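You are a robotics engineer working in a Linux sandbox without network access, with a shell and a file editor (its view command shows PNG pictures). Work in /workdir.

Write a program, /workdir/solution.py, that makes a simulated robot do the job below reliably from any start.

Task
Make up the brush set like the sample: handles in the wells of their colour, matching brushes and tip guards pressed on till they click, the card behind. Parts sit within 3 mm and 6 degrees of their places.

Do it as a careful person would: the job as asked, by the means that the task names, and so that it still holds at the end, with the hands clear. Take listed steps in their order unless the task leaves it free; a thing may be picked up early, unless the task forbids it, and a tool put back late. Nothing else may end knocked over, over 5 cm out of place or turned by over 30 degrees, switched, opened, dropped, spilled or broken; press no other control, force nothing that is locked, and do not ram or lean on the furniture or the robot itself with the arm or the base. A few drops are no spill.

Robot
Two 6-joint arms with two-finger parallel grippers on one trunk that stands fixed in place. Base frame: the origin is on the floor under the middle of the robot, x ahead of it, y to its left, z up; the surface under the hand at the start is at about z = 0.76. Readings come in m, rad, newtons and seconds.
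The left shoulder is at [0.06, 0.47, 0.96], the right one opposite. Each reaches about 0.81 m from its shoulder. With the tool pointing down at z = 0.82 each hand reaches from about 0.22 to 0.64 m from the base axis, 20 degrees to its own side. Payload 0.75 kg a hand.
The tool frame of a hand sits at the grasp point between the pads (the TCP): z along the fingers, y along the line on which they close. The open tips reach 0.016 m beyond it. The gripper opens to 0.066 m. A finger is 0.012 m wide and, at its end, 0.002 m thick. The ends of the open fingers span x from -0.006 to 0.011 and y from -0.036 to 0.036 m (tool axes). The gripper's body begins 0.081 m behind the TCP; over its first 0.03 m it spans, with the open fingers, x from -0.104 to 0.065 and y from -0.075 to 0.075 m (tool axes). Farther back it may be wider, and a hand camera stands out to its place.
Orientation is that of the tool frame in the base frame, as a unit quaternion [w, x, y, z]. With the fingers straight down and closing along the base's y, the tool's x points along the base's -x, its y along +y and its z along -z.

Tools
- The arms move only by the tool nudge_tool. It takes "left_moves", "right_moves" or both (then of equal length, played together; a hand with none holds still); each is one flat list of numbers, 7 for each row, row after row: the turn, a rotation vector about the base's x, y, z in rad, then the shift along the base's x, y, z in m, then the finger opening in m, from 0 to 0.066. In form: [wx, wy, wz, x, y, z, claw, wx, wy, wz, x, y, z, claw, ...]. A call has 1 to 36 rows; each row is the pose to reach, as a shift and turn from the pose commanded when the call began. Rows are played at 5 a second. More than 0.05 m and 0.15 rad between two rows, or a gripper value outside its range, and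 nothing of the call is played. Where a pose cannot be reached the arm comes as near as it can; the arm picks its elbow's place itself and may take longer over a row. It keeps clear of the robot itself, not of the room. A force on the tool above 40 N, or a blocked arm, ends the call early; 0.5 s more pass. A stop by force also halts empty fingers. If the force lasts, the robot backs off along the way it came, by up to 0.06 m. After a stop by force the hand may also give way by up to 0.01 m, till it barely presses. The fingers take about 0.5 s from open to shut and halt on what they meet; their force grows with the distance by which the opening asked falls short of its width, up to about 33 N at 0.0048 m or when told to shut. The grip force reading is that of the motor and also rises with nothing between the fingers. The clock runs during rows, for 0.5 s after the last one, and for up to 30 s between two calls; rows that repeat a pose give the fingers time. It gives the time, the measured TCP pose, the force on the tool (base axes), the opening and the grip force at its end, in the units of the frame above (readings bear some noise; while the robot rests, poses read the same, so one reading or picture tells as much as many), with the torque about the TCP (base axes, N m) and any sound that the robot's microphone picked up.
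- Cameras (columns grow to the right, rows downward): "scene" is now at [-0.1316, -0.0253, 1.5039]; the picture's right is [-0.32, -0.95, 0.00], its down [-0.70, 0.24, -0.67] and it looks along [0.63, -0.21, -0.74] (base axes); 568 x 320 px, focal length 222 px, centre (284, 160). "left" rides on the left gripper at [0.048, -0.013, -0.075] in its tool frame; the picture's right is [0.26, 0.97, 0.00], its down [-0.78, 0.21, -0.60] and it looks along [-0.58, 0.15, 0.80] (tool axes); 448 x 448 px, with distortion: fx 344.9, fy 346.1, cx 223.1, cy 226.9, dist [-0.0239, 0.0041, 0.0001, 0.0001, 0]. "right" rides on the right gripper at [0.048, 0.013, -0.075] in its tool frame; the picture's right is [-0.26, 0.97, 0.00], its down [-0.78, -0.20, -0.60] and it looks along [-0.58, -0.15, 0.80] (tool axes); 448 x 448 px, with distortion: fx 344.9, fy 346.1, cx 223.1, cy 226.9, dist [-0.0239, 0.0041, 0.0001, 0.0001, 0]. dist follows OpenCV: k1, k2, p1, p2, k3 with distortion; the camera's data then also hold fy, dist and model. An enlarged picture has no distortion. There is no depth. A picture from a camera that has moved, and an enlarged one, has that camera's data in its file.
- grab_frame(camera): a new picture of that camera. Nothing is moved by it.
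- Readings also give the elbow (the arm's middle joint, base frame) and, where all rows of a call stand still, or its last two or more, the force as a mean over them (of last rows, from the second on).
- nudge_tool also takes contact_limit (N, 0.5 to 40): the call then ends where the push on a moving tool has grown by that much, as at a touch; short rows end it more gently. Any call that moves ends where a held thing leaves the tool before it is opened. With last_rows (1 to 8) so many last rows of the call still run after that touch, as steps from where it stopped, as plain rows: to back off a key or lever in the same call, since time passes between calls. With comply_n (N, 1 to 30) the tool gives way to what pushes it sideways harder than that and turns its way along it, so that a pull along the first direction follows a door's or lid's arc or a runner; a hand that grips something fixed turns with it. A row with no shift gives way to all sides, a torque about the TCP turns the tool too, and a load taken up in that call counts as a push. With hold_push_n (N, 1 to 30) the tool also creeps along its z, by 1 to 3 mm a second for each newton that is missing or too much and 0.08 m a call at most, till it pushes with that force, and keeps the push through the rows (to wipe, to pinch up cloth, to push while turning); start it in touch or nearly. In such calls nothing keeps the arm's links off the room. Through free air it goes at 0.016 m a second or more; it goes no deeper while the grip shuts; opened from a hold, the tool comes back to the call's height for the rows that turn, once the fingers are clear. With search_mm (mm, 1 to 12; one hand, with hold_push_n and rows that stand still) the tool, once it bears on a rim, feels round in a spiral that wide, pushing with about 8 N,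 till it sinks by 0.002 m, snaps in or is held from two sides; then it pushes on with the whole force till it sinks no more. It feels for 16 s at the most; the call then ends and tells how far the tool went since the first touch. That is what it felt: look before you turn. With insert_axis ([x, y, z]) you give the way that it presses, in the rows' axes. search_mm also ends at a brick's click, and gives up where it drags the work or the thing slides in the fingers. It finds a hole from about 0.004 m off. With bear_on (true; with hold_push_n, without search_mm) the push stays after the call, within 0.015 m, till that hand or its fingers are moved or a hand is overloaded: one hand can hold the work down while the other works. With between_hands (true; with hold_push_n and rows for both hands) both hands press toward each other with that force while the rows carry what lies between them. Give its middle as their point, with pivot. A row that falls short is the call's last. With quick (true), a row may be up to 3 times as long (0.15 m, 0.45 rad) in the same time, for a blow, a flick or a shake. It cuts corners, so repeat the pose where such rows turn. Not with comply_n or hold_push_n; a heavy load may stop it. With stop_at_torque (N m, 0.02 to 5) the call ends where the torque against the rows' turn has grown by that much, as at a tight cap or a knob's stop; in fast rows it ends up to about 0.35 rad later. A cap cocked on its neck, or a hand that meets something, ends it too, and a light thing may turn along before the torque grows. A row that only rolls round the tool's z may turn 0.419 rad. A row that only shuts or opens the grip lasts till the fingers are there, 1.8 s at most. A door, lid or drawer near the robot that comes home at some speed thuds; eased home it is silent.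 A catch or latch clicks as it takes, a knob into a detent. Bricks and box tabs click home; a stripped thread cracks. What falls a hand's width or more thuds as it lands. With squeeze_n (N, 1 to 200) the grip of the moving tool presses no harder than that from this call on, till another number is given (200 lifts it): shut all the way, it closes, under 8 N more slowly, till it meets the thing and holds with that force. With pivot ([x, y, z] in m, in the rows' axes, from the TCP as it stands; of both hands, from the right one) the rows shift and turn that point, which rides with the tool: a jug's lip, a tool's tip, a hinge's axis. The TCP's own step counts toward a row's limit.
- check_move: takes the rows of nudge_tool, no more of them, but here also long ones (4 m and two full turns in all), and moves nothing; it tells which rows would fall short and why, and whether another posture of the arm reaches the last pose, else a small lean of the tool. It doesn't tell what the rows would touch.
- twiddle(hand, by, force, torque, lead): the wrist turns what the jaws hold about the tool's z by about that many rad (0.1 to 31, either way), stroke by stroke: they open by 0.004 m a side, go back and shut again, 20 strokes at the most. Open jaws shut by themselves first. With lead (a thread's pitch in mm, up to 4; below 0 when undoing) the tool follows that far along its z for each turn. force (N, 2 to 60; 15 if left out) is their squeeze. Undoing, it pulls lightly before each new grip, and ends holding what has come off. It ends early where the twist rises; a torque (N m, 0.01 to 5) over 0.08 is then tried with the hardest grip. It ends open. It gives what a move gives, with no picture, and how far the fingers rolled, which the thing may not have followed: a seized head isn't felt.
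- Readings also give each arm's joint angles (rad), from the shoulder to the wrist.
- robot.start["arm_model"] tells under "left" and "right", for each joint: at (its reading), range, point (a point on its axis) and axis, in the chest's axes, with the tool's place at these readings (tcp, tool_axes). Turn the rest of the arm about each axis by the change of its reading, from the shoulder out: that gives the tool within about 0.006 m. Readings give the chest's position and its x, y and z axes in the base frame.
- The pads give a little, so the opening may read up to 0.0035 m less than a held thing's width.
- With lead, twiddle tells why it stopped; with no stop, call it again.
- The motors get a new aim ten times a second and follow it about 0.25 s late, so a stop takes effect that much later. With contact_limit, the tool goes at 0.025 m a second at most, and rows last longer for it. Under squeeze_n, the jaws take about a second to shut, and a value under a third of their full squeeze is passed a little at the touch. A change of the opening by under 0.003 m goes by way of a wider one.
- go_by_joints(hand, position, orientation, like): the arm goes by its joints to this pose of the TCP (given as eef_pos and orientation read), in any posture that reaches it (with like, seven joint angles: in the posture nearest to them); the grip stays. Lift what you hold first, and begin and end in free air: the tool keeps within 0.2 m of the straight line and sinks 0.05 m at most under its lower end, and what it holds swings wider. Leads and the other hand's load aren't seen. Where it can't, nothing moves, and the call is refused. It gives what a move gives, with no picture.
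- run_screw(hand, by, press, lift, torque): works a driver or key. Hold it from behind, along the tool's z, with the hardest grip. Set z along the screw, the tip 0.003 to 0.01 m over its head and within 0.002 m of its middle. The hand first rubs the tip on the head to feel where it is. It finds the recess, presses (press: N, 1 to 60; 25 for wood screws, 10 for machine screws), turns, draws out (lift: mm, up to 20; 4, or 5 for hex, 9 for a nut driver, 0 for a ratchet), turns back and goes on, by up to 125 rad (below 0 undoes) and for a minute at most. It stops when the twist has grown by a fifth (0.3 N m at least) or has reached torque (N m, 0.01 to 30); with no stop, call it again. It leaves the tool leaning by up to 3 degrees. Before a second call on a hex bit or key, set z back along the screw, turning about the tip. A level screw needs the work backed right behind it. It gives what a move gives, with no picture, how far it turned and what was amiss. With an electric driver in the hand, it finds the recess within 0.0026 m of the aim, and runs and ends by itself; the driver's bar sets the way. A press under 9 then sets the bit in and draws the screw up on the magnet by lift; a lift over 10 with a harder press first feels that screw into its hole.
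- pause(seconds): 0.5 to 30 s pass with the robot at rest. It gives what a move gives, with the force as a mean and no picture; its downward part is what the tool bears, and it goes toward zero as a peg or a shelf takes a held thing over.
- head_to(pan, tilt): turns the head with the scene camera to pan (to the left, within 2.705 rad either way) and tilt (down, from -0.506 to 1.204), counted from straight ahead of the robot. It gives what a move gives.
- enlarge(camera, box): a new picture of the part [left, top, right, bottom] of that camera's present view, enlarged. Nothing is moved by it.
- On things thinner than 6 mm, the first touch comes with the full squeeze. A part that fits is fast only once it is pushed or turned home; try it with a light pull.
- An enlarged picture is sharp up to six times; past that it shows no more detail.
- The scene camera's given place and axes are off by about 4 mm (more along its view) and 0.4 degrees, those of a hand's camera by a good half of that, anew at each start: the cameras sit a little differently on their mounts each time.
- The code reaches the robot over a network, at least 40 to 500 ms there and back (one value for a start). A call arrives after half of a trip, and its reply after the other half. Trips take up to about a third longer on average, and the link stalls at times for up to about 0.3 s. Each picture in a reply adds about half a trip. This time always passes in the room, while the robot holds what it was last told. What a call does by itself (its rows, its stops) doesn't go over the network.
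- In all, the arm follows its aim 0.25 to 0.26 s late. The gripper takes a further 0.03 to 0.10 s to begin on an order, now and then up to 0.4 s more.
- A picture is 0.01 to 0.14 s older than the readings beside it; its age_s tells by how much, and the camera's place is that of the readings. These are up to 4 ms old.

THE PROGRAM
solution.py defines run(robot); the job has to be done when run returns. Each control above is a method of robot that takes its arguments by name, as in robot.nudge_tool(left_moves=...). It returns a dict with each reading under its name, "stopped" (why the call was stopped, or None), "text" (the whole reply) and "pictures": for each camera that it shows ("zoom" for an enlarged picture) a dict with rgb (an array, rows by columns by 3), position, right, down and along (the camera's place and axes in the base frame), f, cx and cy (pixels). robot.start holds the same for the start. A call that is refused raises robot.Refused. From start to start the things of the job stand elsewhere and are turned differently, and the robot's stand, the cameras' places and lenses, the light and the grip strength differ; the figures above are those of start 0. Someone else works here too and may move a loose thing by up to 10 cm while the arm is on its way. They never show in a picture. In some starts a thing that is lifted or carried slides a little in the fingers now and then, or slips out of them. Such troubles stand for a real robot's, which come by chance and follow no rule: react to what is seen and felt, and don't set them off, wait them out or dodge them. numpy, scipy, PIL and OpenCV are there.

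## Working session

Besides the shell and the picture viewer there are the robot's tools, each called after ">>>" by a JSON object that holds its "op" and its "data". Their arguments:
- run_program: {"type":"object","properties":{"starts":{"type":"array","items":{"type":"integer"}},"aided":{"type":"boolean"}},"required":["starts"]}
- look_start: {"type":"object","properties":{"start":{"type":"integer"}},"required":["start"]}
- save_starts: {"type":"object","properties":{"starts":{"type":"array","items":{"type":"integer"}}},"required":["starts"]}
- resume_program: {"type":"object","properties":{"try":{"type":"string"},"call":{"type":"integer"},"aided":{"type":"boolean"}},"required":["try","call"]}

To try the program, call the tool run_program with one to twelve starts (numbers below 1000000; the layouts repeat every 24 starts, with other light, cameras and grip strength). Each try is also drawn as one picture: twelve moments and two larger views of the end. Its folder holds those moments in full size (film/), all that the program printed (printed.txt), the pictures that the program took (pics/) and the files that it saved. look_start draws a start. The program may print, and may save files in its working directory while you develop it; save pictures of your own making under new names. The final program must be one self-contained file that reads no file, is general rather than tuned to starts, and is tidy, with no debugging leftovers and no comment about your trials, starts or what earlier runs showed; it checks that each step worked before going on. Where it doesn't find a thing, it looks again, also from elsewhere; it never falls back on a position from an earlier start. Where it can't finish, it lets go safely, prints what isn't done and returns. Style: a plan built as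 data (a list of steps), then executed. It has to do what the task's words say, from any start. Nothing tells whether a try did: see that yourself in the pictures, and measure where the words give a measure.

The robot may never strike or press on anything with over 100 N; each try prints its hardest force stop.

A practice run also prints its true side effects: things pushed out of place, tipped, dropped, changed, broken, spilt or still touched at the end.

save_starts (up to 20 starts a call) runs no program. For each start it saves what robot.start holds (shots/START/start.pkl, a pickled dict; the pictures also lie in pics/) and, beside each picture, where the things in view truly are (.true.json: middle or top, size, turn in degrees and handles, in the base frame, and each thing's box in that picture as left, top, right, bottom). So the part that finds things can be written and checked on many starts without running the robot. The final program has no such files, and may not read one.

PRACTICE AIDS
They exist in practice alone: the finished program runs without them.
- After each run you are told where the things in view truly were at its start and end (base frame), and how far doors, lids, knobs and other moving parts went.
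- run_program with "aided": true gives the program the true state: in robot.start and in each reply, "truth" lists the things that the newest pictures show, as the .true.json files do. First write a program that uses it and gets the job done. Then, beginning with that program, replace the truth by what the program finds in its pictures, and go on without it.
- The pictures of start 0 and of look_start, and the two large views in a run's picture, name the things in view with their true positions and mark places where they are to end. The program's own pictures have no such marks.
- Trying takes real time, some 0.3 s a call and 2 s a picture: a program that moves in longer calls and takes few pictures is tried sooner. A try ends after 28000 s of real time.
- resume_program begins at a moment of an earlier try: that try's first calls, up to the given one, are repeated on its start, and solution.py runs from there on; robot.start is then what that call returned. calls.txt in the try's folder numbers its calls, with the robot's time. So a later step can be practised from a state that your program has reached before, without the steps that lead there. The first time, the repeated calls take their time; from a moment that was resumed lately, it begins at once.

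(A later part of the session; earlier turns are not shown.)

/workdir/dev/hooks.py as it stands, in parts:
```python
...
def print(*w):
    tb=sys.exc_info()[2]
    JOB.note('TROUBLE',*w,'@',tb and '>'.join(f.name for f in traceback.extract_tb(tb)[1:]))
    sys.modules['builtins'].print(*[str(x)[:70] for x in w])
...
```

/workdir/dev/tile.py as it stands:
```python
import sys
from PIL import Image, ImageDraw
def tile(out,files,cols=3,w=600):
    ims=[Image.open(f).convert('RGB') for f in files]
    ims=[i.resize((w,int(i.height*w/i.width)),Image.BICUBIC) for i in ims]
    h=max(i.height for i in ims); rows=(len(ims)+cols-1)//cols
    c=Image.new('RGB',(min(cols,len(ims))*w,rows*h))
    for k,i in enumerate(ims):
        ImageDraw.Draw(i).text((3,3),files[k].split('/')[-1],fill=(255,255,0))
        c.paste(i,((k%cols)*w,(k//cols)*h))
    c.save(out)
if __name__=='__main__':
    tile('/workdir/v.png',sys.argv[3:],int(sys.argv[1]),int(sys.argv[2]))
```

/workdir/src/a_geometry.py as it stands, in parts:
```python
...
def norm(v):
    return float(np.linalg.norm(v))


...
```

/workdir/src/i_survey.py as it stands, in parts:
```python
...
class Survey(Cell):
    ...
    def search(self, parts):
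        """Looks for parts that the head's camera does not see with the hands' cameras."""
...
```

>>> {"op": "run_program", "data": {"starts": [101,109,112,113,114,115,116,117]}}

```text
start 101: the program ran to its end; ended at 843 s after 477 calls; force stops 0; side effects: none; picture: runs/025_start101/film.png
truly, at the start (base frame, m): empty brush stand middle [0.421, -0.129, 0.778], turned -170.0 degrees; red handle middle [0.467, 0.075, 0.809], turned -82.0 degrees; yellow handle middle [0.452, 0.182, 0.809], turned -82.0 degrees; green handle middle [0.474, 0.022, 0.809], turned -82.0 degrees; blue handle middle [0.459, 0.129, 0.809], turned -82.0 degrees; header card middle [0.511, -0.381, 0.826], turned -89.0 degrees; thin nylon brush middle [0.401, -0.355, 0.837], turned -89.0 degrees; red tip guard middle [0.38, 0.009, 0.777], turned -82.0 degrees; slim nylon brush middle [0.402, -0.463, 0.837], turned -89.0 degrees; yellow tip guard middle [0.365, 0.116, 0.777], turned -82.0 degrees; medium nylon brush middle [0.401, -0.301, 0.837], turned -89.0 degrees; green tip guard middle [0.376, 0.175, 0.777], turned 27.0 degrees; thick nylon brush middle [0.402, -0.409, 0.837], turned -89.0 degrees; blue tip guard middle [0.373, 0.062, 0.777], turned -82.0 degrees; handle board middle [0.418, 0.096, 0.77], turned -82.0 degrees; brush board middle [0.451, -0.382, 0.772], turned -89.0 degrees
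truly, at the end (base frame, m): empty brush stand middle [0.42, -0.129, 0.778], turned -169.0 degrees; red handle middle [0.489, -0.105, 0.808], turned -61.0 degrees; yellow handle middle [0.442, -0.114, 0.808], turned -63.0 degrees; green handle middle [0.394, -0.123, 0.808], turned -110.0 degrees; blue handle middle [0.347, -0.131, 0.808], turned -170.0 degrees; header card middle [0.424, -0.15, 0.825], turned -169.0 degrees; thin nylon brush middle [0.489, -0.105, 0.901], turned -18.0 degrees; red tip guard middle [0.489, -0.105, 0.968], turned -92.0 degrees; slim nylon brush middle [0.442, -0.114, 0.901], turned -18.0 degrees; yellow tip guard middle [0.442, -0.114, 0.968], turned 175.0 degrees; medium nylon brush middle [0.394, -0.123, 0.901], turned -17.0 degrees; green tip guard middle [0.394, -0.123, 0.968], turned 7.0 degrees; thick nylon brush middle [0.347, -0.131, 0.901], turned -49.0 degrees; blue tip guard middle [0.347, -0.131, 0.968], turned -92.0 degrees
truly, parts that move: bench drawer slides from 0 (shut) to 250 (open) mm: 0 at the start, 0 to 0 on the way, 0 at the end; black feeder lever turns from 0 (shut) to 8 (open) degrees: -0 at the start, -0 to -0 on the way, -0 at the end
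the yellow guard is not in the hand as it should be
the yellow guard is not in the hand as it should be
the yellow guard is not in the hand as it should be

start 109: the program ran to its end; ended at 978 s after 468 calls; force stops 0; side effects: none; picture: runs/025_start109/film.png
truly, at the start (base frame, m): empty brush stand middle [0.364, -0.129, 0.778], turned -91.0 degrees; red handle middle [0.502, 0.085, 0.809], turned -89.0 degrees; yellow handle middle [0.5, 0.193, 0.809], turned -89.0 degrees; green handle middle [0.504, 0.031, 0.809], turned -89.0 degrees; blue handle middle [0.501, 0.139, 0.809], turned -89.0 degrees; header card middle [0.485, -0.406, 0.826], turned -84.0 degrees; thin nylon brush middle [0.373, -0.392, 0.837], turned -84.0 degrees; red tip guard middle [0.399, 0.037, 0.777], turned 12.0 degrees; slim nylon brush middle [0.385, -0.499, 0.837], turned -84.0 degrees; yellow tip guard middle [0.406, 0.137, 0.777], turned -89.0 degrees; medium nylon brush middle [0.367, -0.338, 0.837], turned -84.0 degrees; green tip guard middle [0.408, 0.205, 0.777], turned 155.0 degrees; thick nylon brush middle [0.303, -0.497, 0.777], turned 110.0 degrees; blue tip guard middle [0.407, 0.083, 0.777], turned -89.0 degrees; handle board middle [0.457, 0.111, 0.77], turned -89.0 degrees; brush board middle [0.426, -0.413, 0.772], turned -84.0 degrees
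truly, at the end (base frame, m): empty brush stand middle [0.364, -0.129, 0.778], turned -91.0 degrees; red handle middle [0.355, -0.057, 0.808], turned -90.0 degrees; yellow handle middle [0.354, -0.105, 0.808], turned -141.0 degrees; green handle middle [0.353, -0.153, 0.808], turned -45.0 degrees; blue handle middle [0.352, -0.2, 0.808], turned -108.0 degrees; header card middle [0.386, -0.13, 0.826], turned -92.0 degrees; thin nylon brush middle [0.355, -0.057, 0.901], turned -75.0 degrees; red tip guard middle [0.355, -0.057, 0.968], turned -19.0 degrees; slim nylon brush middle [0.354, -0.105, 0.901], turned 174.0 degrees; yellow tip guard middle [0.354, -0.105, 0.968], turned -64.0 degrees; medium nylon brush middle [0.353, -0.153, 0.901], turned -45.0 degrees; green tip guard middle [0.353, -0.153, 0.968], turned 177.0 degrees; thick nylon brush middle [0.352, -0.2, 0.901], turned -85.0 degrees; blue tip guard middle [0.352, -0.2, 0.968], turned -79.0 degrees; brush board middle [0.428, -0.413, 0.772], turned -84.0 degrees
truly, parts that move: bench drawer slides from 0 (shut) to 250 (open) mm: 0 at the start, 0 to 0 on the way, 0 at the end; black feeder lever turns from 0 (shut) to 8 (open) degrees: -0 at the start, -0 to -0 on the way, -0 at the end; green start button slides from 0 (shut) to 3 (open) mm: -0 at the start, -0 to -0 on the way, -0 at the end

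start 112: the program ran to its end; ended at 1317 s after 624 calls; force stops 0; side effects: none; picture: runs/025_start112/film.png
truly, at the start (base frame, m): empty brush stand middle [0.43, -0.137, 0.778], turned -119.0 degrees; red handle middle [0.472, 0.133, 0.809], turned -86.0 degrees; yellow handle middle [0.465, 0.241, 0.809], turned -86.0 degrees; green handle middle [0.476, 0.079, 0.809], turned -86.0 degrees; blue handle middle [0.469, 0.187, 0.809], turned -86.0 degrees; header card middle [0.476, -0.414, 0.826], turned -95.0 degrees; thin nylon brush middle [0.369, -0.377, 0.837], turned -95.0 degrees; red tip guard middle [0.381, 0.073, 0.777], turned -86.0 degrees; slim nylon brush middle [0.359, -0.485, 0.837], turned -95.0 degrees; yellow tip guard middle [0.374, 0.181, 0.777], turned -86.0 degrees; medium nylon brush middle [0.374, -0.324, 0.837], turned -95.0 degrees; green tip guard middle [0.37, 0.235, 0.777], turned -86.0 degrees; thick nylon brush middle [0.364, -0.431, 0.837], turned -95.0 degrees; blue tip guard middle [0.393, 0.137, 0.777], turned 140.0 degrees; handle board middle [0.425, 0.157, 0.77], turned -86.0 degrees; half-bald tube brush middle [0.61, 0.015, 0.768], turned -90.0 degrees
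truly, at the end (base frame, m): empty brush stand middle [0.43, -0.137, 0.778], turned -119.0 degrees; red handle middle [0.456, -0.068, 0.808], turned -54.0 degrees; yellow handle middle [0.336, -0.039, 0.8], turned 174.0 degrees; green handle middle [0.409, -0.153, 0.808], turned -134.0 degrees; blue handle middle [0.387, -0.195, 0.808], turned -134.0 degrees; header card middle [0.473, -0.418, 0.826], turned -96.0 degrees; thin nylon brush middle [0.456, -0.068, 0.901], turned -92.0 degrees; slim nylon brush middle [0.299, -0.436, 0.773], turned -153.0 degrees; medium nylon brush middle [0.409, -0.153, 0.901], turned -93.0 degrees; thick nylon brush middle [0.387, -0.195, 0.901], turned -23.0 degrees; brush board middle [0.413, -0.412, 0.772], turned -96.0 degrees
truly, parts that move: bench drawer slides from 0 (shut) to 250 (open) mm: 0 at the start, 0 to 0 on the way, 0 at the end; black feeder lever turns from 0 (shut) to 8 (open) degrees: -0 at the start, -0 to -0 on the way, -0 at the end; blue rod lock knob turns from 0 (shut) to 120 (open) degrees: -0 at the start, -0 to -0 on the way, -0 at the end; picker slide slides from 0 (shut) to 22 (open) mm: -0 at the start, -0 to -0 on the way, -0 at the end; white clamp lever turns from 0 (shut) to 60 (open) degrees: 0 at the start, 0 to 0 on the way, 0 at the end
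the yellow handle is not where it was
cannot see how the yellow brush sits in the hand
the yellow handle is not in its place
the yellow handle is not where it was
the right arm could not follow
the stand is not where it was
the stand is not where it was
the stand is not where it was
the stand is not where it was
the stand is not where it was
the stand is not where it was
the stand is not where it was
the stand is not where it was
the stand is not where it was
the stand is not where it was
the stand is not where it was
the stand is not where it was
not done: put the handles into the wells of their colour
not done: press the brushes into the handles
not done: press the tip guards onto the brushes
not done: stand the card in the slot behind them

start 113: the program ran to its end; ended at 1461 s after 937 calls; force stops 0; side effects: none; picture: runs/025_start113/film.png
truly, at the start (base frame, m): empty brush stand middle [0.479, -0.146, 0.778], turned -93.0 degrees; red handle middle [0.468, 0.144, 0.809], turned -81.0 degrees; yellow handle middle [0.452, 0.251, 0.809], turned -81.0 degrees; green handle middle [0.467, 0.118, 0.809], turned -55.0 degrees; blue handle middle [0.46, 0.197, 0.809], turned -81.0 degrees; header card middle [0.491, -0.438, 0.826], turned -99.0 degrees; thin nylon brush middle [0.387, -0.394, 0.837], turned -99.0 degrees; red tip guard middle [0.382, 0.077, 0.777], turned -81.0 degrees; slim nylon brush middle [0.37, -0.501, 0.837], turned -99.0 degrees; yellow tip guard middle [0.352, 0.164, 0.777], turned -59.0 degrees; medium nylon brush middle [0.395, -0.341, 0.837], turned -99.0 degrees; green tip guard middle [0.358, 0.237, 0.777], turned -81.0 degrees; thick nylon brush middle [0.397, -0.53, 0.787], turned 167.0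 degrees; blue tip guard middle [0.374, 0.13, 0.777], turned -81.0 degrees; handle board middle [0.42, 0.164, 0.77], turned -81.0 degrees; brush board middle [0.432, -0.428, 0.772], turned -99.0 degrees
truly, at the end (base frame, m): empty brush stand middle [0.479, -0.146, 0.778], turned -93.0 degrees; red handle middle [0.472, -0.073, 0.808], turned -44.0 degrees; yellow handle middle [0.47, -0.121, 0.808], turned -85.0 degrees; green handle middle [0.467, -0.17, 0.808], turned -16.0 degrees; blue handle middle [0.465, -0.217, 0.808], turned -109.0 degrees; header card middle [0.5, -0.147, 0.825], turned -93.0 degrees; thin nylon brush middle [0.472, -0.073, 0.901], turned -83.0 degrees; red tip guard middle [0.472, -0.073, 0.968], turned -95.0 degrees; slim nylon brush middle [0.47, -0.121, 0.901], turned -142.0 degrees; yellow tip guard middle [0.47, -0.121, 0.968], turned -42.0 degrees; medium nylon brush middle [0.467, -0.17, 0.901], turned -92.0 degrees; green tip guard middle [0.467, -0.17, 0.968], turned -104.0 degrees; thick nylon brush middle [0.465, -0.217, 0.901], turned -123.0 degrees; blue tip guard middle [0.465, -0.217, 0.968], turned -114.0 degrees; brush board middle [0.427, -0.428, 0.772], turned -100.0 degrees
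truly, parts that move: bench drawer slides from 0 (shut) to 250 (open) mm: 0 at the start, 0 to 0 on the way, 0 at the end; black feeder lever turns from 0 (shut) to 8 (open) degrees: -0 at the start, -0 to -0 on the way, -0 at the end; blue rod lock knob turns from 0 (shut) to 120 (open) degrees: -0 at the start, -0 to -0 on the way, -0 at the end; picker slide slides from 0 (shut) to 22 (open) mm: -0 at the start, -0 to -0 on the way, -0 at the end; white clamp lever turns from 0 (shut) to 60 (open) degrees: 0 at the start, 0 to 0 on the way, 0 at the end; green start button slides from 0 (shut) to 3 (open) mm: -0 at the start, -0 to -0 on the way, -0 at the end
the blue brush does not go in
the blue brush does not go in
the blue brush does not go in

start 114: the program ran to its end; ended at 789 s after 443 calls; force stops 0; side effects: none; picture: runs/025_start114/film.png
truly, at the start (base frame, m): empty brush stand middle [0.415, -0.109, 0.778], turned -86.0 degrees; red handle middle [0.42, 0.114, 0.809], turned -86.0 degrees; yellow handle middle [0.412, 0.221, 0.809], turned -86.0 degrees; green handle middle [0.424, 0.06, 0.809], turned -86.0 degrees; blue handle middle [0.416, 0.167, 0.809], turned -86.0 degrees; header card middle [0.445, -0.378, 0.826], turned -89.0 degrees; thin nylon brush middle [0.334, -0.353, 0.837], turned -89.0 degrees; red tip guard middle [0.343, 0.04, 0.777], turned -99.0 degrees; slim nylon brush middle [0.336, -0.461, 0.837], turned -89.0 degrees; yellow tip guard middle [0.338, 0.158, 0.777], turned 90.0 degrees; medium nylon brush middle [0.333, -0.299, 0.837], turned -89.0 degrees; green tip guard middle [0.317, 0.214, 0.777], turned -86.0 degrees; thick nylon brush middle [0.335, -0.407, 0.837], turned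 -89.0 degrees; blue tip guard middle [0.325, 0.106, 0.777], turned -86.0 degrees; handle board middle [0.373, 0.137, 0.77], turned -86.0 degrees; half-bald tube brush middle [0.56, 0.015, 0.768], turned -90.0 degrees
truly, at the end (base frame, m): empty brush stand middle [0.415, -0.109, 0.778], turned -86.0 degrees; red handle middle [0.398, -0.038, 0.808], turned -72.0 degrees; yellow handle middle [0.402, -0.085, 0.808], turned -99.0 degrees; green handle middle [0.405, -0.134, 0.808], turned -72.0 degrees; blue handle middle [0.409, -0.182, 0.808], turned -111.0 degrees; header card middle [0.436, -0.108, 0.825], turned -86.0 degrees; thin nylon brush middle [0.398, -0.038, 0.901], turned -33.0 degrees; red tip guard middle [0.398, -0.038, 0.968], turned -124.0 degrees; slim nylon brush middle [0.402, -0.085, 0.901], turned -146.0 degrees; yellow tip guard middle [0.402, -0.085, 0.968], turned 105.0 degrees; medium nylon brush middle [0.405, -0.134, 0.901], turned -23.0 degrees; green tip guard middle [0.405, -0.134, 0.968], turned -82.0 degrees; thick nylon brush middle [0.409, -0.182, 0.901], turned -13.0 degrees; blue tip guard middle [0.409, -0.182, 0.968], turned -111.0 degrees; brush board middle [0.382, -0.379, 0.772], turned -90.0 degrees
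truly, parts that move: bench drawer slides from 0 (shut) to 250 (open) mm: 0 at the start, 0 to 0 on the way, 0 at the end; black feeder lever turns from 0 (shut) to 8 (open) degrees: -0 at the start, -0 to -0 on the way, -0 at the end; blue rod lock knob turns from 0 (shut) to 120 (open) degrees: -0 at the start, -0 to -0 on the way, -0 at the end; picker slide slides from 0 (shut) to 22 (open) mm: -0 at the start, -0 to -0 on the way, -0 at the end; green start button slides from 0 (shut) to 3 (open) mm: -0 at the start, -0 to -0 on the way, -0 at the end; hook spindle turns from 0 (shut) to 360 (open) degrees: 0 at the start, 0 to 0 on the way, 0 at the end; white clamp lever turns from 0 (shut) to 60 (open) degrees: 0 at the start, 0 to 0 on the way, 0 at the end; taped feeder weight slides from 50 (shut) to 158 (open) mm: 49.4 at the start, 49.4 to 49.4 on the way, 49.4 at the end

start 115: the program ran to its end; ended at 875 s after 413 calls; force stops 0; side effects: none; picture: runs/025_start115/film.png
truly, at the start (base frame, m): empty brush stand middle [0.385, -0.098, 0.778], turned -15.0 degrees; red handle middle [0.401, 0.129, 0.809], turned -89.0 degrees; yellow handle middle [0.398, 0.237, 0.809], turned -89.0 degrees; green handle middle [0.403, 0.075, 0.809], turned -89.0 degrees; blue handle middle [0.4, 0.183, 0.809], turned -89.0 degrees; header card middle [0.429, -0.377, 0.826], turned -85.0 degrees; thin nylon brush middle [0.317, -0.36, 0.837], turned -85.0 degrees; red tip guard middle [0.325, 0.064, 0.777], turned 125.0 degrees; slim nylon brush middle [0.327, -0.467, 0.837], turned -85.0 degrees; yellow tip guard middle [0.305, 0.18, 0.777], turned -89.0 degrees; medium nylon brush middle [0.313, -0.306, 0.837], turned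 -85.0 degrees; green tip guard middle [0.314, 0.223, 0.777], turned -84.0 degrees; thick nylon brush middle [0.322, -0.414, 0.837], turned -85.0 degrees; blue tip guard middle [0.306, 0.126, 0.777], turned -89.0 degrees; handle board middle [0.356, 0.154, 0.77], turned -89.0 degrees; brush board middle [0.37, -0.382, 0.772], turned -85.0 degrees
truly, at the end (base frame, m): empty brush stand middle [0.385, -0.098, 0.778], turned -15.0 degrees; red handle middle [0.313, -0.09, 0.808], turned -94.0 degrees; yellow handle middle [0.359, -0.103, 0.808], turned -43.0 degrees; green handle middle [0.405, -0.114, 0.808], turned -73.0 degrees; blue handle middle [0.452, -0.127, 0.808], turned 167.0 degrees; header card middle [0.39, -0.078, 0.825], turned -15.0 degrees; thin nylon brush middle [0.313, -0.09, 0.901], turned -40.0 degrees; red tip guard middle [0.313, -0.09, 0.968], turned 120.0 degrees; slim nylon brush middle [0.359, -0.102, 0.901], turned -79.0 degrees; yellow tip guard middle [0.359, -0.102, 0.968], turned -104.0 degrees; medium nylon brush middle [0.405, -0.114, 0.901], turned 69.0 degrees; green tip guard middle [0.405, -0.114, 0.968], turned -89.0 degrees; thick nylon brush middle [0.452, -0.127, 0.901], turned -69.0 degrees; blue tip guard middle [0.452, -0.127, 0.968], turned -154.0 degrees; brush board middle [0.369, -0.382, 0.772], turned -85.0 degrees
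truly, parts that move: bench drawer slides from 0 (shut) to 250 (open) mm: 0 at the start, 0 to 0 on the way, 0 at the end; black feeder lever turns from 0 (shut) to 8 (open) degrees: -0 at the start, -0 to -0 on the way, -0 at the end; hook spindle turns from 0 (shut) to 360 (open) degrees: 0 at the start, 0 to 0 on the way, 0 at the end; taped feeder weight slides from 50 (shut) to 158 (open) mm: 49.4 at the start, 49.4 to 49.4 on the way, 49.4 at the end; blue rod lock knob turns from 0 (shut) to 120 (open) degrees: -0 at the start, -0 to -0 on the way, -0 at the end

start 116: the program ran to its end; ended at 944 s after 492 calls; force stops 0; side effects: none; picture: runs/025_start116/film.png
truly, at the start (base frame, m): empty brush stand middle [0.394, -0.132, 0.778], turned -108.0 degrees; red handle middle [0.463, 0.123, 0.809], turned -92.0 degrees; yellow handle middle [0.467, 0.231, 0.809], turned -92.0 degrees; green handle middle [0.461, 0.069, 0.809], turned -92.0 degrees; blue handle middle [0.465, 0.177, 0.809], turned -92.0 degrees; header card middle [0.469, -0.421, 0.826], turned -88.0 degrees; thin nylon brush middle [0.358, -0.397, 0.837], turned -88.0 degrees; red tip guard middle [0.366, 0.073, 0.777], turned -92.0 degrees; slim nylon brush middle [0.361, -0.505, 0.837], turned -88.0 degrees; yellow tip guard middle [0.382, 0.17, 0.777], turned -141.0 degrees; medium nylon brush middle [0.357, -0.343, 0.837], turned -88.0 degrees; green tip guard middle [0.382, 0.234, 0.777], turned -62.0 degrees; thick nylon brush middle [0.36, -0.451, 0.837], turned -88.0 degrees; blue tip guard middle [0.368, 0.127, 0.777], turned -92.0 degrees; brush board middle [0.409, -0.422, 0.772], turned -88.0 degrees; handle board middle [0.419, 0.152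, 0.77], turned -92.0 degrees
truly, at the end (base frame, m): empty brush stand middle [0.394, -0.132, 0.778], turned -108.0 degrees; red handle middle [0.406, -0.061, 0.808], turned -61.0 degrees; yellow handle middle [0.39, -0.106, 0.808], turned -121.0 degrees; green handle middle [0.375, -0.152, 0.808], turned -141.0 degrees; blue handle middle [0.361, -0.197, 0.808], turned -130.0 degrees; header card middle [0.414, -0.139, 0.825], turned -108.0 degrees; thin nylon brush middle [0.406, -0.061, 0.901], turned -66.0 degrees; red tip guard middle [0.406, -0.061, 0.968], turned -90.0 degrees; slim nylon brush middle [0.39, -0.106, 0.901], turned -89.0 degrees; yellow tip guard middle [0.39, -0.106, 0.968], turned -129.0 degrees; medium nylon brush middle [0.375, -0.152, 0.901], turned -69.0 degrees; green tip guard middle [0.375, -0.152, 0.968], turned -70.0 degrees; thick nylon brush middle [0.361, -0.197, 0.901], turned -28.0 degrees; blue tip guard middle [0.361, -0.197, 0.968], turned -110.0 degrees; brush board middle [0.407, -0.423, 0.772], turned -89.0 degrees
truly, parts that move: bench drawer slides from 0 (shut) to 250 (open) mm: 0 at the start, 0 to 0 on the way, 0 at the end; black feeder lever turns from 0 (shut) to 8 (open) degrees: -0 at the start, -0 to -0 on the way, -0 at the end; taped feeder weight slides from 50 (shut) to 158 (open) mm: 49.4 at the start, 49.4 to 49.4 on the way, 49.4 at the end

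start 117: the program ran to its end; ended at 759 s after 424 calls; force stops 0; side effects: none; picture: runs/025_start117/film.png
truly, at the start (base frame, m): empty brush stand middle [0.406, -0.187, 0.778], turned -99.0 degrees; red handle middle [0.41, 0.046, 0.809], turned -100.0 degrees; yellow handle middle [0.43, 0.153, 0.809], turned -100.0 degrees; green handle middle [0.401, -0.007, 0.809], turned -100.0 degrees; blue handle middle [0.42, 0.099, 0.809], turned -100.0 degrees; header card middle [0.441, -0.48, 0.826], turned -103.0 degrees; thin nylon brush middle [0.34, -0.428, 0.837], turned -103.0 degrees; red tip guard middle [0.326, 0.027, 0.777], turned -168.0 degrees; slim nylon brush middle [0.316, -0.533, 0.837], turned -103.0 degrees; yellow tip guard middle [0.327, 0.116, 0.777], turned -100.0 degrees; medium nylon brush middle [0.353, -0.376, 0.837], turned -103.0 degrees; green tip guard middle [0.336, 0.17, 0.777], turned -100.0 degrees; thick nylon brush middle [0.328, -0.481, 0.837], turned -103.0 degrees; blue tip guard middle [0.317, 0.063, 0.777], turned -100.0 degrees; handle board middle [0.371, 0.081, 0.77], turned -100.0 degrees; brush board middle [0.383, -0.466, 0.772], turned -103.0 degrees
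truly, at the end (base frame, m): empty brush stand middle [0.406, -0.187, 0.778], turned -99.0 degrees; red handle middle [0.407, -0.114, 0.808], turned -108.0 degrees; yellow handle middle [0.399, -0.162, 0.808], turned -101.0 degrees; green handle middle [0.391, -0.209, 0.808], turned -118.0 degrees; blue handle middle [0.384, -0.257, 0.808], turned -47.0 degrees; header card middle [0.425, -0.19, 0.826], turned -99.0 degrees; thin nylon brush middle [0.407, -0.114, 0.901], turned -81.0 degrees; red tip guard middle [0.407, -0.114, 0.968], turned -166.0 degrees; slim nylon brush middle [0.399, -0.162, 0.901], turned -60.0 degrees; yellow tip guard middle [0.399, -0.162, 0.968], turned -99.0 degrees; medium nylon brush middle [0.391, -0.209, 0.901], turned -71.0 degrees; green tip guard middle [0.391, -0.209, 0.968], turned -88.0 degrees; thick nylon brush middle [0.384, -0.257, 0.901], turned -32.0 degrees; blue tip guard middle [0.384, -0.257, 0.968], turned -109.0 degrees; brush board middle [0.384, -0.466, 0.772], turned -104.0 degrees
truly, parts that move: bench drawer slides from 0 (shut) to 250 (open) mm: 0 at the start, 0 to 0 on the way, 0 at the end; black feeder lever turns from 0 (shut) to 8 (open) degrees: -0 at the start, -0 to -0 on the way, -0 at the end; blue rod lock knob turns from 0 (shut) to 120 (open) degrees: -0 at the start, -0 to -0 on the way, -0 at the end; white clamp lever turns from 0 (shut) to 60 (open) degrees: 0 at the start, 0 to 0 on the way, 0 at the end; taped feeder weight slides from 50 (shut) to 158 (open) mm: 49.4 at the start, 49.4 to 49.4 on the way, 49.4 at the end; green start button slides from 0 (shut) to 3 (open) mm: -0 at the start, -0 to -0 on the way, -0 at the end
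```

```bash
cd /workdir; grep -n "TROUBLE" runs/025_start112/log.txt | head -8; awk '/plan yellow brush/{f=1} f' runs/025_start112/log.txt | grep -v settle | cut -c1-210 | head -120
```

```text
274: 503.5 #275 TROUBLE the yellow handle is not where it was @ fit_next>deliver>insert>bring>sight_mouth>sight
319: 581.0 #320 TROUBLE cannot see how the yellow brush sits in the hand @ fit_next>deliver>insert>sight_held
326: 600.2 #331 TROUBLE the yellow handle is not in its place @ None
351: 638.2 #348 TROUBLE the yellow handle is not where it was @ fit_next>deliver>insert>narrow_down>watch
377: 706.3 #379 TROUBLE the right arm could not follow @ recover>put_away>put_back>let_go>back_off>follow>play
413: 783.0 #410 TROUBLE the stand is not where it was @ fit_next>deliver>insert>bring>sight_mouth>fit_stand
433: 810.4 #421 TROUBLE the stand is not where it was @ fit_next>deliver>insert>bring>sight_mouth>fit_stand
453: 837.9 #432 TROUBLE the stand is not where it was @ fit_next>deliver>insert>bring>sight_mouth>fit_stand
 465.8 #261 plan yellow brush right 3.612 [0.6,0.5,2.7,1.3,-1.0,-0.0] 0.016 False
 471.0 #263 sight yellow brush [0.3653,-0.4779,0.7672] [2.8,1.9,-1.8,0.4,-0.2,-0.0] 0.8876
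 476.8 #267 sight yellow brush [0.3648,-0.4776,0.7678] [0.1,-0.2,0.5,0.0,0.1,-0.0] 0.7647
 478.7 #268   at e [-2.4,-1.0,-1.8] w30.5 F [-2.2,-0.6,4.1] 
 480.2 #269   shut e [-0.8,-0.7,-1.2] w12.7 F [-1.9,-0.3,2.1] 
 482.2 #270   up e [0.1,0.1,-0.3] w12.7 F [2.5,1.0,-5.2] 
 482.2 #271 held yellow brush [0.7,-0.5,-9.4,-0.2,28.0,0.4] 0.0127 0.8624
 503.5 #275 held yellow brush [0.4,0.1,3.1,0.1,-7.2,-0.0] 0.0127 0.7353
 503.5 #275 TROUBLE the yellow handle is not where it was @ fit_next>deliver>insert>bring>sight_mouth>sight
 505.4 #276 CHECKPOINT
 505.4 #276 SURVEY
 514.8 #281 stand score 3.193
 514.8 #282 set [-0.0,-0.7,0.8,-0.3,0.3,-0.4] 0.7956
 514.8 #283 shows red handle 1
 514.8 #283 shows yellow handle 1
 514.8 #283 shows green handle 1
 514.8 #283 shows blue handle 1
 514.8 #283 shows red brush 1
 514.8 #283 shows green brush 1
 514.8 #283 shows blue brush 1
 514.8 #283 found yellow guard [0.3702,0.1867,0.7690] True 0 0.8393
 514.8 #283 found red guard [0.3790,0.0787,0.7690] True 0 0.7985
 514.8 #283 found blue guard [0.3905,0.1426,0.7690] True 0 0.6521
 514.8 #283 found green guard [0.3670,0.2404,0.7690] True 0 0.6951
 514.8 #283 spots [0.3240,0.0000,0.7690] [0.3240,-0.0360,0.7690] [0.3940,0.0000,0.7690] [0.3240,-0.0720,0.7690] [0.4300,0.0080,0.7690]
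 514.8 #284 held yellow brush [-0.8,0.0,-0.3,-0.1,0.3,0.7] 0.0127 0.8868
 534.5 #287 held yellow brush [1.0,0.2,0.2,0.0,-0.2,-0.3] 0.0127 0.7424
 534.5 #287 sight yellow handle [0.4308,-0.1020,0.7666] [-0.8,1.5,-1.6,-0.0,-0.0,0.0] 0.8846
 536.6 #289 held yellow brush [-0.2,-0.4,0.1,0.0,-0.5,-0.0] 0.0127 0.597
 536.6 #289 sight yellow handle [0.4307,-0.1020,0.7667] [-0.1,-0.1,0.1,0.0,0.0,0.0] 0.5556
 541.3 #291   over e [-0.0,0.1,-0.0] w12.7 F [-4.1,-7.9,3.5] off [-0.1,0.1,4.0]
 542.8 #292   enter e [1.0,1.9,5.0] w12.7 F [-4.7,-7.9,7.4] off [1.1,2.0,-0.5]
 544.2 #294 held yellow brush [-0.6,-0.3,-0.2,0.0,0.1,-0.3] 0.0127 0.8938
 557.5 #302   over e [-0.4,0.5,0.3] w12.7 F [-3.0,-7.1,2.2] off [-0.5,0.5,4.3]
 559.0 #303   enter e [0.6,2.2,5.2] w12.7 F [-3.8,-8.5,8.3] off [0.7,2.4,-0.3]
 560.4 #305 held yellow brush [0.4,0.5,0.1,-0.0,-0.1,-0.1] 0.0127 0.8624
 562.8 #306   over e [0.0,-0.3,-0.6] w12.7 F [-3.5,-7.4,2.4] off [1.0,-1.4,3.4]
 564.3 #307   enter e [1.6,1.8,6.1] w12.7 F [-3.3,-8.5,9.1] off [2.9,0.8,0.7]
 565.7 #309 held yellow brush [-0.2,-0.1,-0.0,-0.0,-0.1,0.1] 0.0127 0.9065
 568.3 #310   over e [0.6,0.4,-0.1] w12.7 F [-3.3,-8.2,3.4] off [2.6,1.4,3.9]
 569.8 #311   enter e [1.9,2.3,6.3] w12.7 F [-3.0,-7.6,7.1] off [4.1,3.4,0.8]
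 571.1 #313 held yellow brush [0.1,-0.0,0.4,-0.0,-0.5,0.1] 0.0127 0.8661
 575.6 #315   over e [-0.0,-0.4,-0.0] w12.7 F [-2.3,-7.4,2.6] off [-2.1,-1.8,3.9]
 577.1 #316   enter e [-0.9,2.4,1.6] w12.7 F [-1.3,-1.3,2.8] off [-2.8,1.2,-4.0]
 578.2 #317   enter e [-0.5,2.6,3.8] w12.7 F [-1.7,-1.9,4.6] off [-2.3,1.4,-4.7]
 579.3 #318   enter e [-0.8,3.0,6.3] w12.7 F [-0.6,-0.2,6.1] off [-2.4,1.9,-5.2]
 581.0 #320 TROUBLE cannot see how the yellow brush sits in the hand @ fit_next>deliver>insert>sight_held
 584.3 #322 CHECKPOINT
 584.3 #322 SURVEY
 600.2 #329 stand score 2.888
 600.2 #330 set [0.2,-0.7,0.5,-0.3,0.2,-0.3] 0.7233
 600.2 #331 shows red handle 1
 600.2 #331 shows yellow handle 0.25
 600.2 #331 TROUBLE the yellow handle is not in its place @ None
 600.2 #331 shows green handle 1
 600.2 #331 shows blue handle 1
 600.2 #331 shows red brush 1
 600.2 #331 shows green brush 1
 600.2 #331 shows blue brush 1
 600.2 #332 found yellow handle [0.3808,-0.1207,0.7790] False 0 0.9311
 600.2 #332 found yellow guard [0.3702,0.1867,0.7690] True 0 0.8393
 600.2 #332 found red guard [0.3790,0.0786,0.7690] True 0 0.7743
 600.2 #332 found blue guard [0.3905,0.1427,0.7690] True 0 0.6455
 600.2 #332 found green guard [0.3670,0.2404,0.7690] True 0 0.6951
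 600.2 #332 spots [0.3240,0.0000,0.7690] [0.3940,0.0000,0.7690] [0.4300,0.0080,0.7690] [0.3160,-0.0800,0.7690] [0.4220,0.0700,0.7690]
 600.2 #333 held yellow brush [-0.3,0.1,-0.2,-0.1,0.3,0.8] 0.0127 0.8519
 617.0 #336 held yellow brush [0.2,-1.2,0.0,0.2,-0.2,-1.0] 0.0127 0.9114
 617.0 #336 sight yellow handle [0.3828,-0.1203,0.7748] [1.9,0.4,-4.3,-0.8,1.1,-0.8] 0.9595
 619.4 #338 held yellow brush [-0.0,0.1,0.4,-0.1,-0.8,0.3] 0.0127 0.7067
 619.4 #338 sight yellow handle [0.3832,-0.1201,0.7733] [0.4,0.2,-1.5,-0.5,2.5,0.2] 0.9231
 627.5 #342   over e [-0.5,0.2,1.4] w12.7 F [-0.7,0.1,2.1] 
 629.1 #343   enter e [-0.0,0.5,1.0] w12.7 F [1.8,1.0,4.4] 
 630.2 #344   enter e [0.2,0.6,3.9] w12.7 F [-1.5,-0.1,7.6] 
 631.6 #346 held yellow brush [0.0,0.4,0.3,-0.1,-0.5,0.3] 0.0127 0.885
 638.2 #348 TROUBLE the yellow handle is not where it was @ fit_next>deliver>insert>narrow_down>watch
 662.0 #355   back e [0.1,0.4,6.5] w12.7 F [-6.1,-1.0,18.4] 
 669.6 #359   back e [-0.1,-0.7,6.5] w12.7 F [-6.6,-0.8,20.6] 
 673.2 #361   back e [-0.3,-0.0,6.2] w12.7 F [-5.5,0.7,16.6] 
 680.7 #365   back e [-0.2,0.2,6.5] w12.7 F [-6.1,0.0,20.6] 
 690.4 #370   back e [1.1,1.0,6.2] w12.7 F [-5.9,0.4,15.3] 
 694.0 #372   back e [-0.1,0.6,6.9] w12.7 F [-1.9,-2.1,15.6] 
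 699.8 #375   back e [-0.9,0.1,6.5] w12.7 F [-2.4,-0.3,16.0] 
 701.3 #376   > nudge_tool stopped in row 3 (right hand): the force on the tool changed by as much as was asked; the commanded pose now lies on the row's line, as far along as the tool got stopped in row 3 (rig
 706.3 #379   > nudge_tool None right hand out of reach, approached as far as the arm can: row 4 (row 4: the arm would meet the robot's body; short by 0.012 m and 0.0 rad) | the right forearm leant on something
 706.3 #379 TROUBLE the right arm could not follow @ recover>put_away>put_back>let_go>back_off>follow>play
 707.9 #380   > nudge_tool None the right forearm leant on something, up to 6 N
 709.2 #381 CHECKPOINT
 709.2 #381 SURVEY
 724.6 #388 stand score 3.183
 724.6 #389 set [0.2,-0.7,0.4,-0.3,0.2,-0.3] 0.8369
 724.6 #390 shows red handle 1
 724.6 #390 shows green handle 1
 724.6 #390 shows blue handle 1
 724.6 #390 shows red brush 1
 724.6 #390 shows green brush 1
 724.6 #390 shows blue brush 1
 724.6 #391 found yellow handle [0.3539,-0.0483,0.7790] False 0 0.9428
 724.6 #391 found yellow brush [0.3401,-0.4871,0.7751] False 0 0.8236
 724.6 #391 found yellow guard [0.3702,0.1867,0.7690] True 0 0.8393
 724.6 #391 found red guard [0.3790,0.0786,0.7690] True 0 0.7743
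 724.6 #391 found blue guard [0.3906,0.1426,0.7690] True 0 0.6587
 724.6 #391 found green guard [0.3670,0.2404,0.7690] True 0 0.6951
 724.6 #391 spots [0.3240,0.0000,0.7690] [0.3940,0.0000,0.7690] [0.3180,-0.0360,0.7690] [0.4300,0.0080,0.7690] [0.3160,-0.0800,0.7690]
 724.6 #391 CHECKPOINT
 724.6 #391 plan None None 45 None None False
 737.7 #393 found yellow handle [0.3784,-0.1214,0.7790] False 0 0.8442
 742.1 #395 sight yellow handle [0.3842,-0.1228,0.7696] [2.3,0.3,-2.4,-0.1,-0.5,0.2] 0.9874
 742.1 #395 CHECKPOINT
 742.1 #395 plan yellow handle right 7.582 [1.0,0.9,1.2,-0.3,1.2,-0.7] 0.016 False
 761.0 #398 sight yellow handle [0.3844,-0.1231,0.7700] [0.2,-0.3,0.4,0.1,0.2,-0.0] 1
 768.5 #403 sight yellow handle [0.3845,-0.1231,0.7705] [0.0,-0.0,0.6,0.1,-0.0,0.0] 1
 770.2 #404   at e [-0.0,1.2,1.3] w37.5 F [2.5,3.1,6.7] 
 771.7 #405   shut e [-0.7,1.2,0.5] w18.9 F [-2.3,-1.0,6.6] 
 773.2 #406   up e [-0.6,-1.6,-3.6] w18.9 F [0.4,0.4,-4.2] 
 773.2 #407 held yellow handle [0.2,0.7,-1.2,-0.2,1.0,0.7] 0.0189 1
 783.0 #410 held yellow handle [0.6,1.4,1.0,-0.1,-0.7,0.5] 0.0189 0.7746
 783.0 #410 stand [0.0,0.0,0.0,0.0,0.0,0.0] 0
 783.0 #410 TROUBLE the stand is not where it was @ fit_next>deliver>insert>bring>sight_mouth>fit_stand
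 784.8 #411 CHECKPOINT
 784.8 #411 SURVEY
```

```bash
cd /workdir/runs/025_start112/fits && ls | awk -F'[_.]' '$2>=263 && $2<=320' | tr '\n' ' '; python3 /workdir/dev/tile.py 4 400 $(ls | awk -F'[_.]' '$2>=267 && $2<=320' | head -24)
```

```text
081_263.jpg 082_267.jpg 083_271.jpg 084_271.jpg 085_271.jpg 086_271.jpg 087_271.jpg 088_271.jpg 089_271.jpg 090_271.jpg 091_275.jpg 092_275.jpg 093_275.jpg 094_275.jpg 095_275.jpg 096_282.jpg 097_283.jpg 098_283.jpg 099_283.jpg 100_284.jpg 101_287.jpg 102_287.jpg 103_289.jpg 104_289.jpg 105_289.jpg 106_289.jpg 107_289.jpg 108_289.jpg 109_289.jpg 110_289.jpg 111_289.jpg 112_294.jpg 113_297.jpg 114_298.jpg 115_300.jpg 116_301.jpg 117_305.jpg 118_309.jpg 119_313.jpg 120_320.jpg 121_320.jpg 122_320.jpg 123_320.jpg 124_320.jpg 125_320.jpg 126_320.jpg 127_320.jpg 
```

View /workdir/v.png

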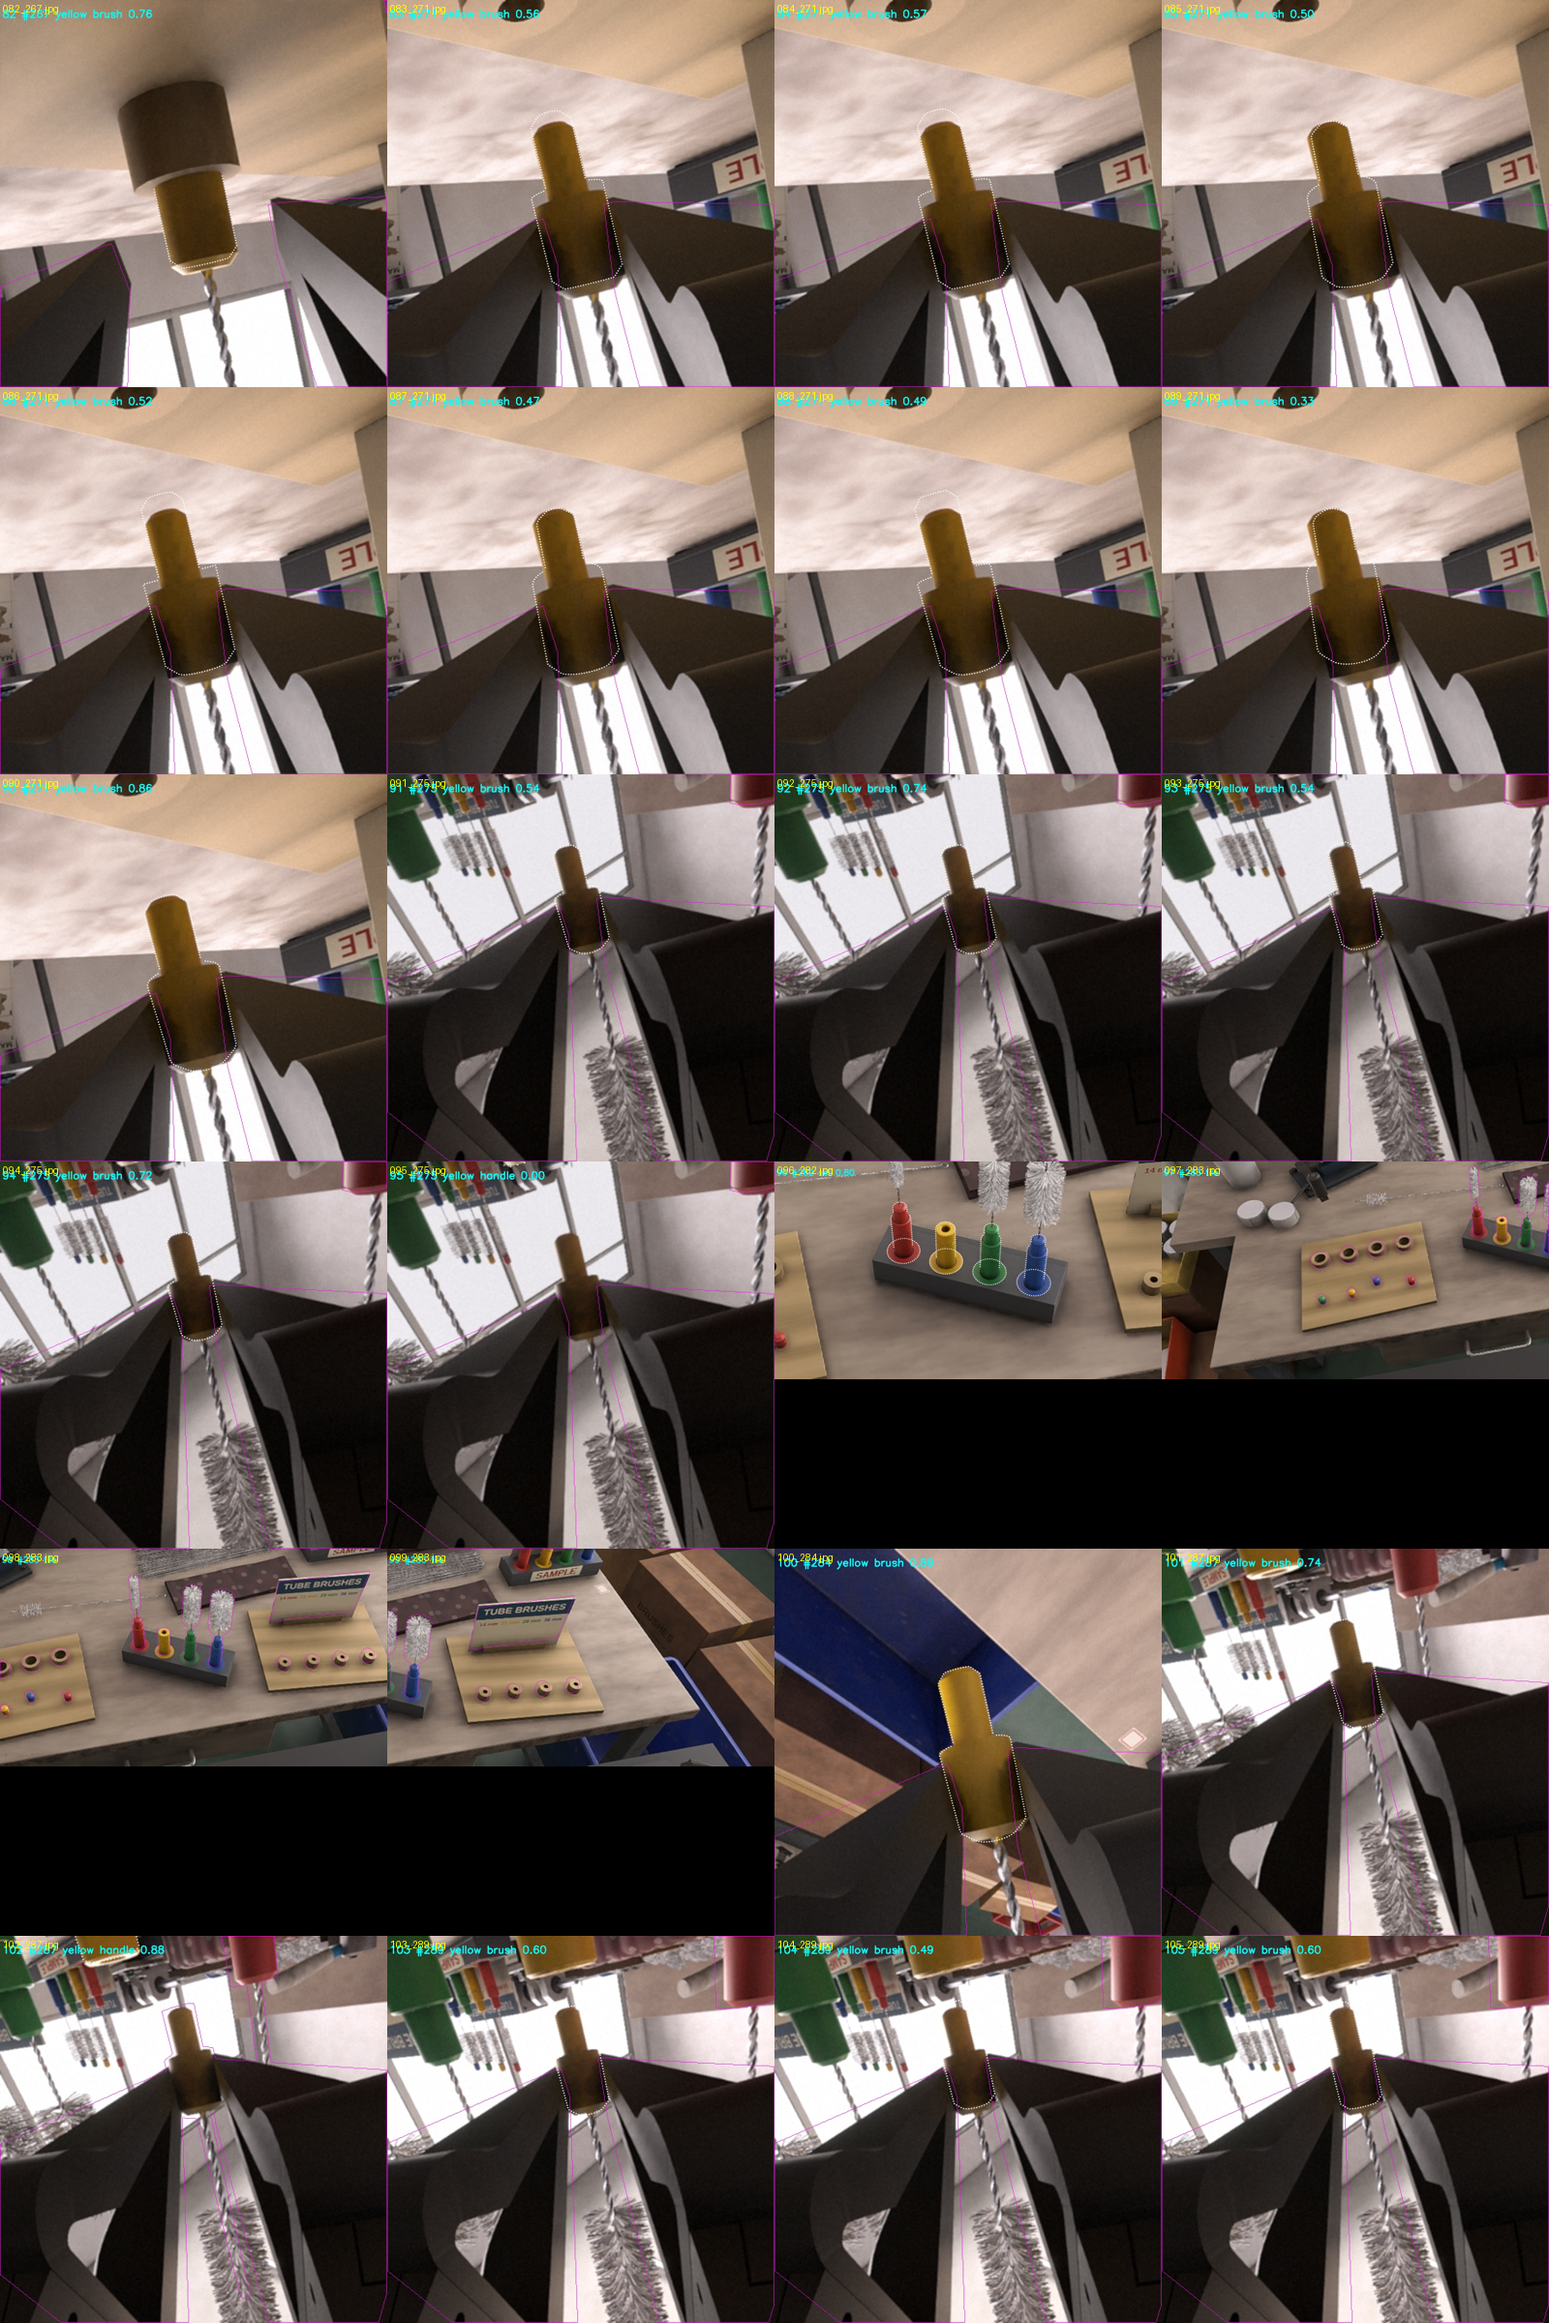

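```bash
cd /workdir && cat > dev/held_stats.py <<'E'
import glob,re,numpy as np,collections
cnt=collections.Counter()
for f in sorted(glob.glob('/workdir/runs/0[12]*/log.txt')):
    if f<'/workdir/runs/014': continue
    prev=''
    for l in open(f):
        m=re.search(r'#(\d+) held (\w+) (\w+) \[([^\]]*)\] (\S+) (\S+)',l)
        if m:
            v=np.array([float(x) for x in m[4].split(',')]); cnt[m[3]]+=1
            if np.linalg.norm(v[3:])>5 or np.linalg.norm(v[:3])>3.5: print(f.split('/')[-2],m[1],m[2],m[3],v,m[5],m[6],'| after',prev)
        elif 'settle' not in l: prev=' '.join(l.split()[2:4])
print(cnt)
E
python3 dev/held_stats.py
```

```text
017_start0 404 green guard [-0.8  2.1 -0.6  0.1  6.4 -0.2] 0.0112 0.7536 | after up e
018_start27 329 green guard [-2.2  1.7  2.5 -0.3 -6.8  0.2] 0.0115 0.8046 | after up e
019_start35 68 green handle [-2.6  0.9  3.6 -0.5 -2.5  0.3] 0.0185 0.8636 | after up e
019_start39 197 blue brush [ 4.5 -0.5  2.6 -0.2 -0.4  0.3] 0.0126 0.9036 | after up e
019_start40 229 blue brush [ 3.9 -1.1  2.5  0.2 -0.4 -0.5] 0.0125 0.9589 | after up e
021_start43 221 red brush [-3.   0.2  4.2 -0.1  0.8  0.2] 0.0124 0.8629 | after up e
021_start45 320 red guard [-0.2 -3.6 -0.6  0.  -0.2  0. ] 0.0114 0.9302 | after up e
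021_start64 191 red brush [ 3.4 -0.4  1.4  0.7  1.6 -1.2] 0.0128 0.9744 | after up e
021_start64 280 red guard [-1.   3.5 -0.6 -0.6 -1.1  0.2] 0.0113 0.85 | after up e
022_start58 263 blue brush [ 4.6  0.   2.6 -0.2 -0.2  0.3] 0.0125 0.7273 | after up e
022_start59 120 red handle [ 1.  -1.4  3.5  1.3  0.3 -0.3] 0.0188 0.9918 | after up e
023_start75 97 green handle [-3.1 -2.3  8.3 -1.  -9.2  0.5] 0.0178 0.528 | after up e
023_start75 376 red brush [-1.2 -3.9  0.3  0.2 -1.1  0.9] 0.0126 0.9915 | after up e
023_start75 438 blue guard [ 2.6 -4.6 -1.3 -0.   7.4 -0.1] 0.0113 0.5316 | after spots [0.3180,0.0000,0.7690]
023_start77 159 yellow handle [  9.5  -1.9 -19.4   0.4  18.2  -2. ] 0.0187 0.9474 | after spots [0.3280,-0.0600,0.7690]
023_start77 172 yellow handle [ 4.1  1.9 -0.3 -0.3  1.   1.8] 0.0185 1 | after spots [0.4200,0.0060,0.7690]
023_start77 364 yellow brush [ 4.7 -1.1  2.4 -0.3  0.2  0.4] 0.0125 0.9787 | after up e
023_start77 423 blue brush [-0.9 -5.7  1.4  0.8 -2.7 -1.7] 0.0125 0.9862 | after up e
025_start112 271 yellow brush [ 0.7 -0.5 -9.4 -0.2 28.   0.4] 0.0127 0.8624 | after up e
025_start112 275 yellow brush [ 0.4  0.1  3.1  0.1 -7.2 -0. ] 0.0127 0.7353 | after up e
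Counter({'handle': 846, 'brush': 729, 'guard': 452})
```

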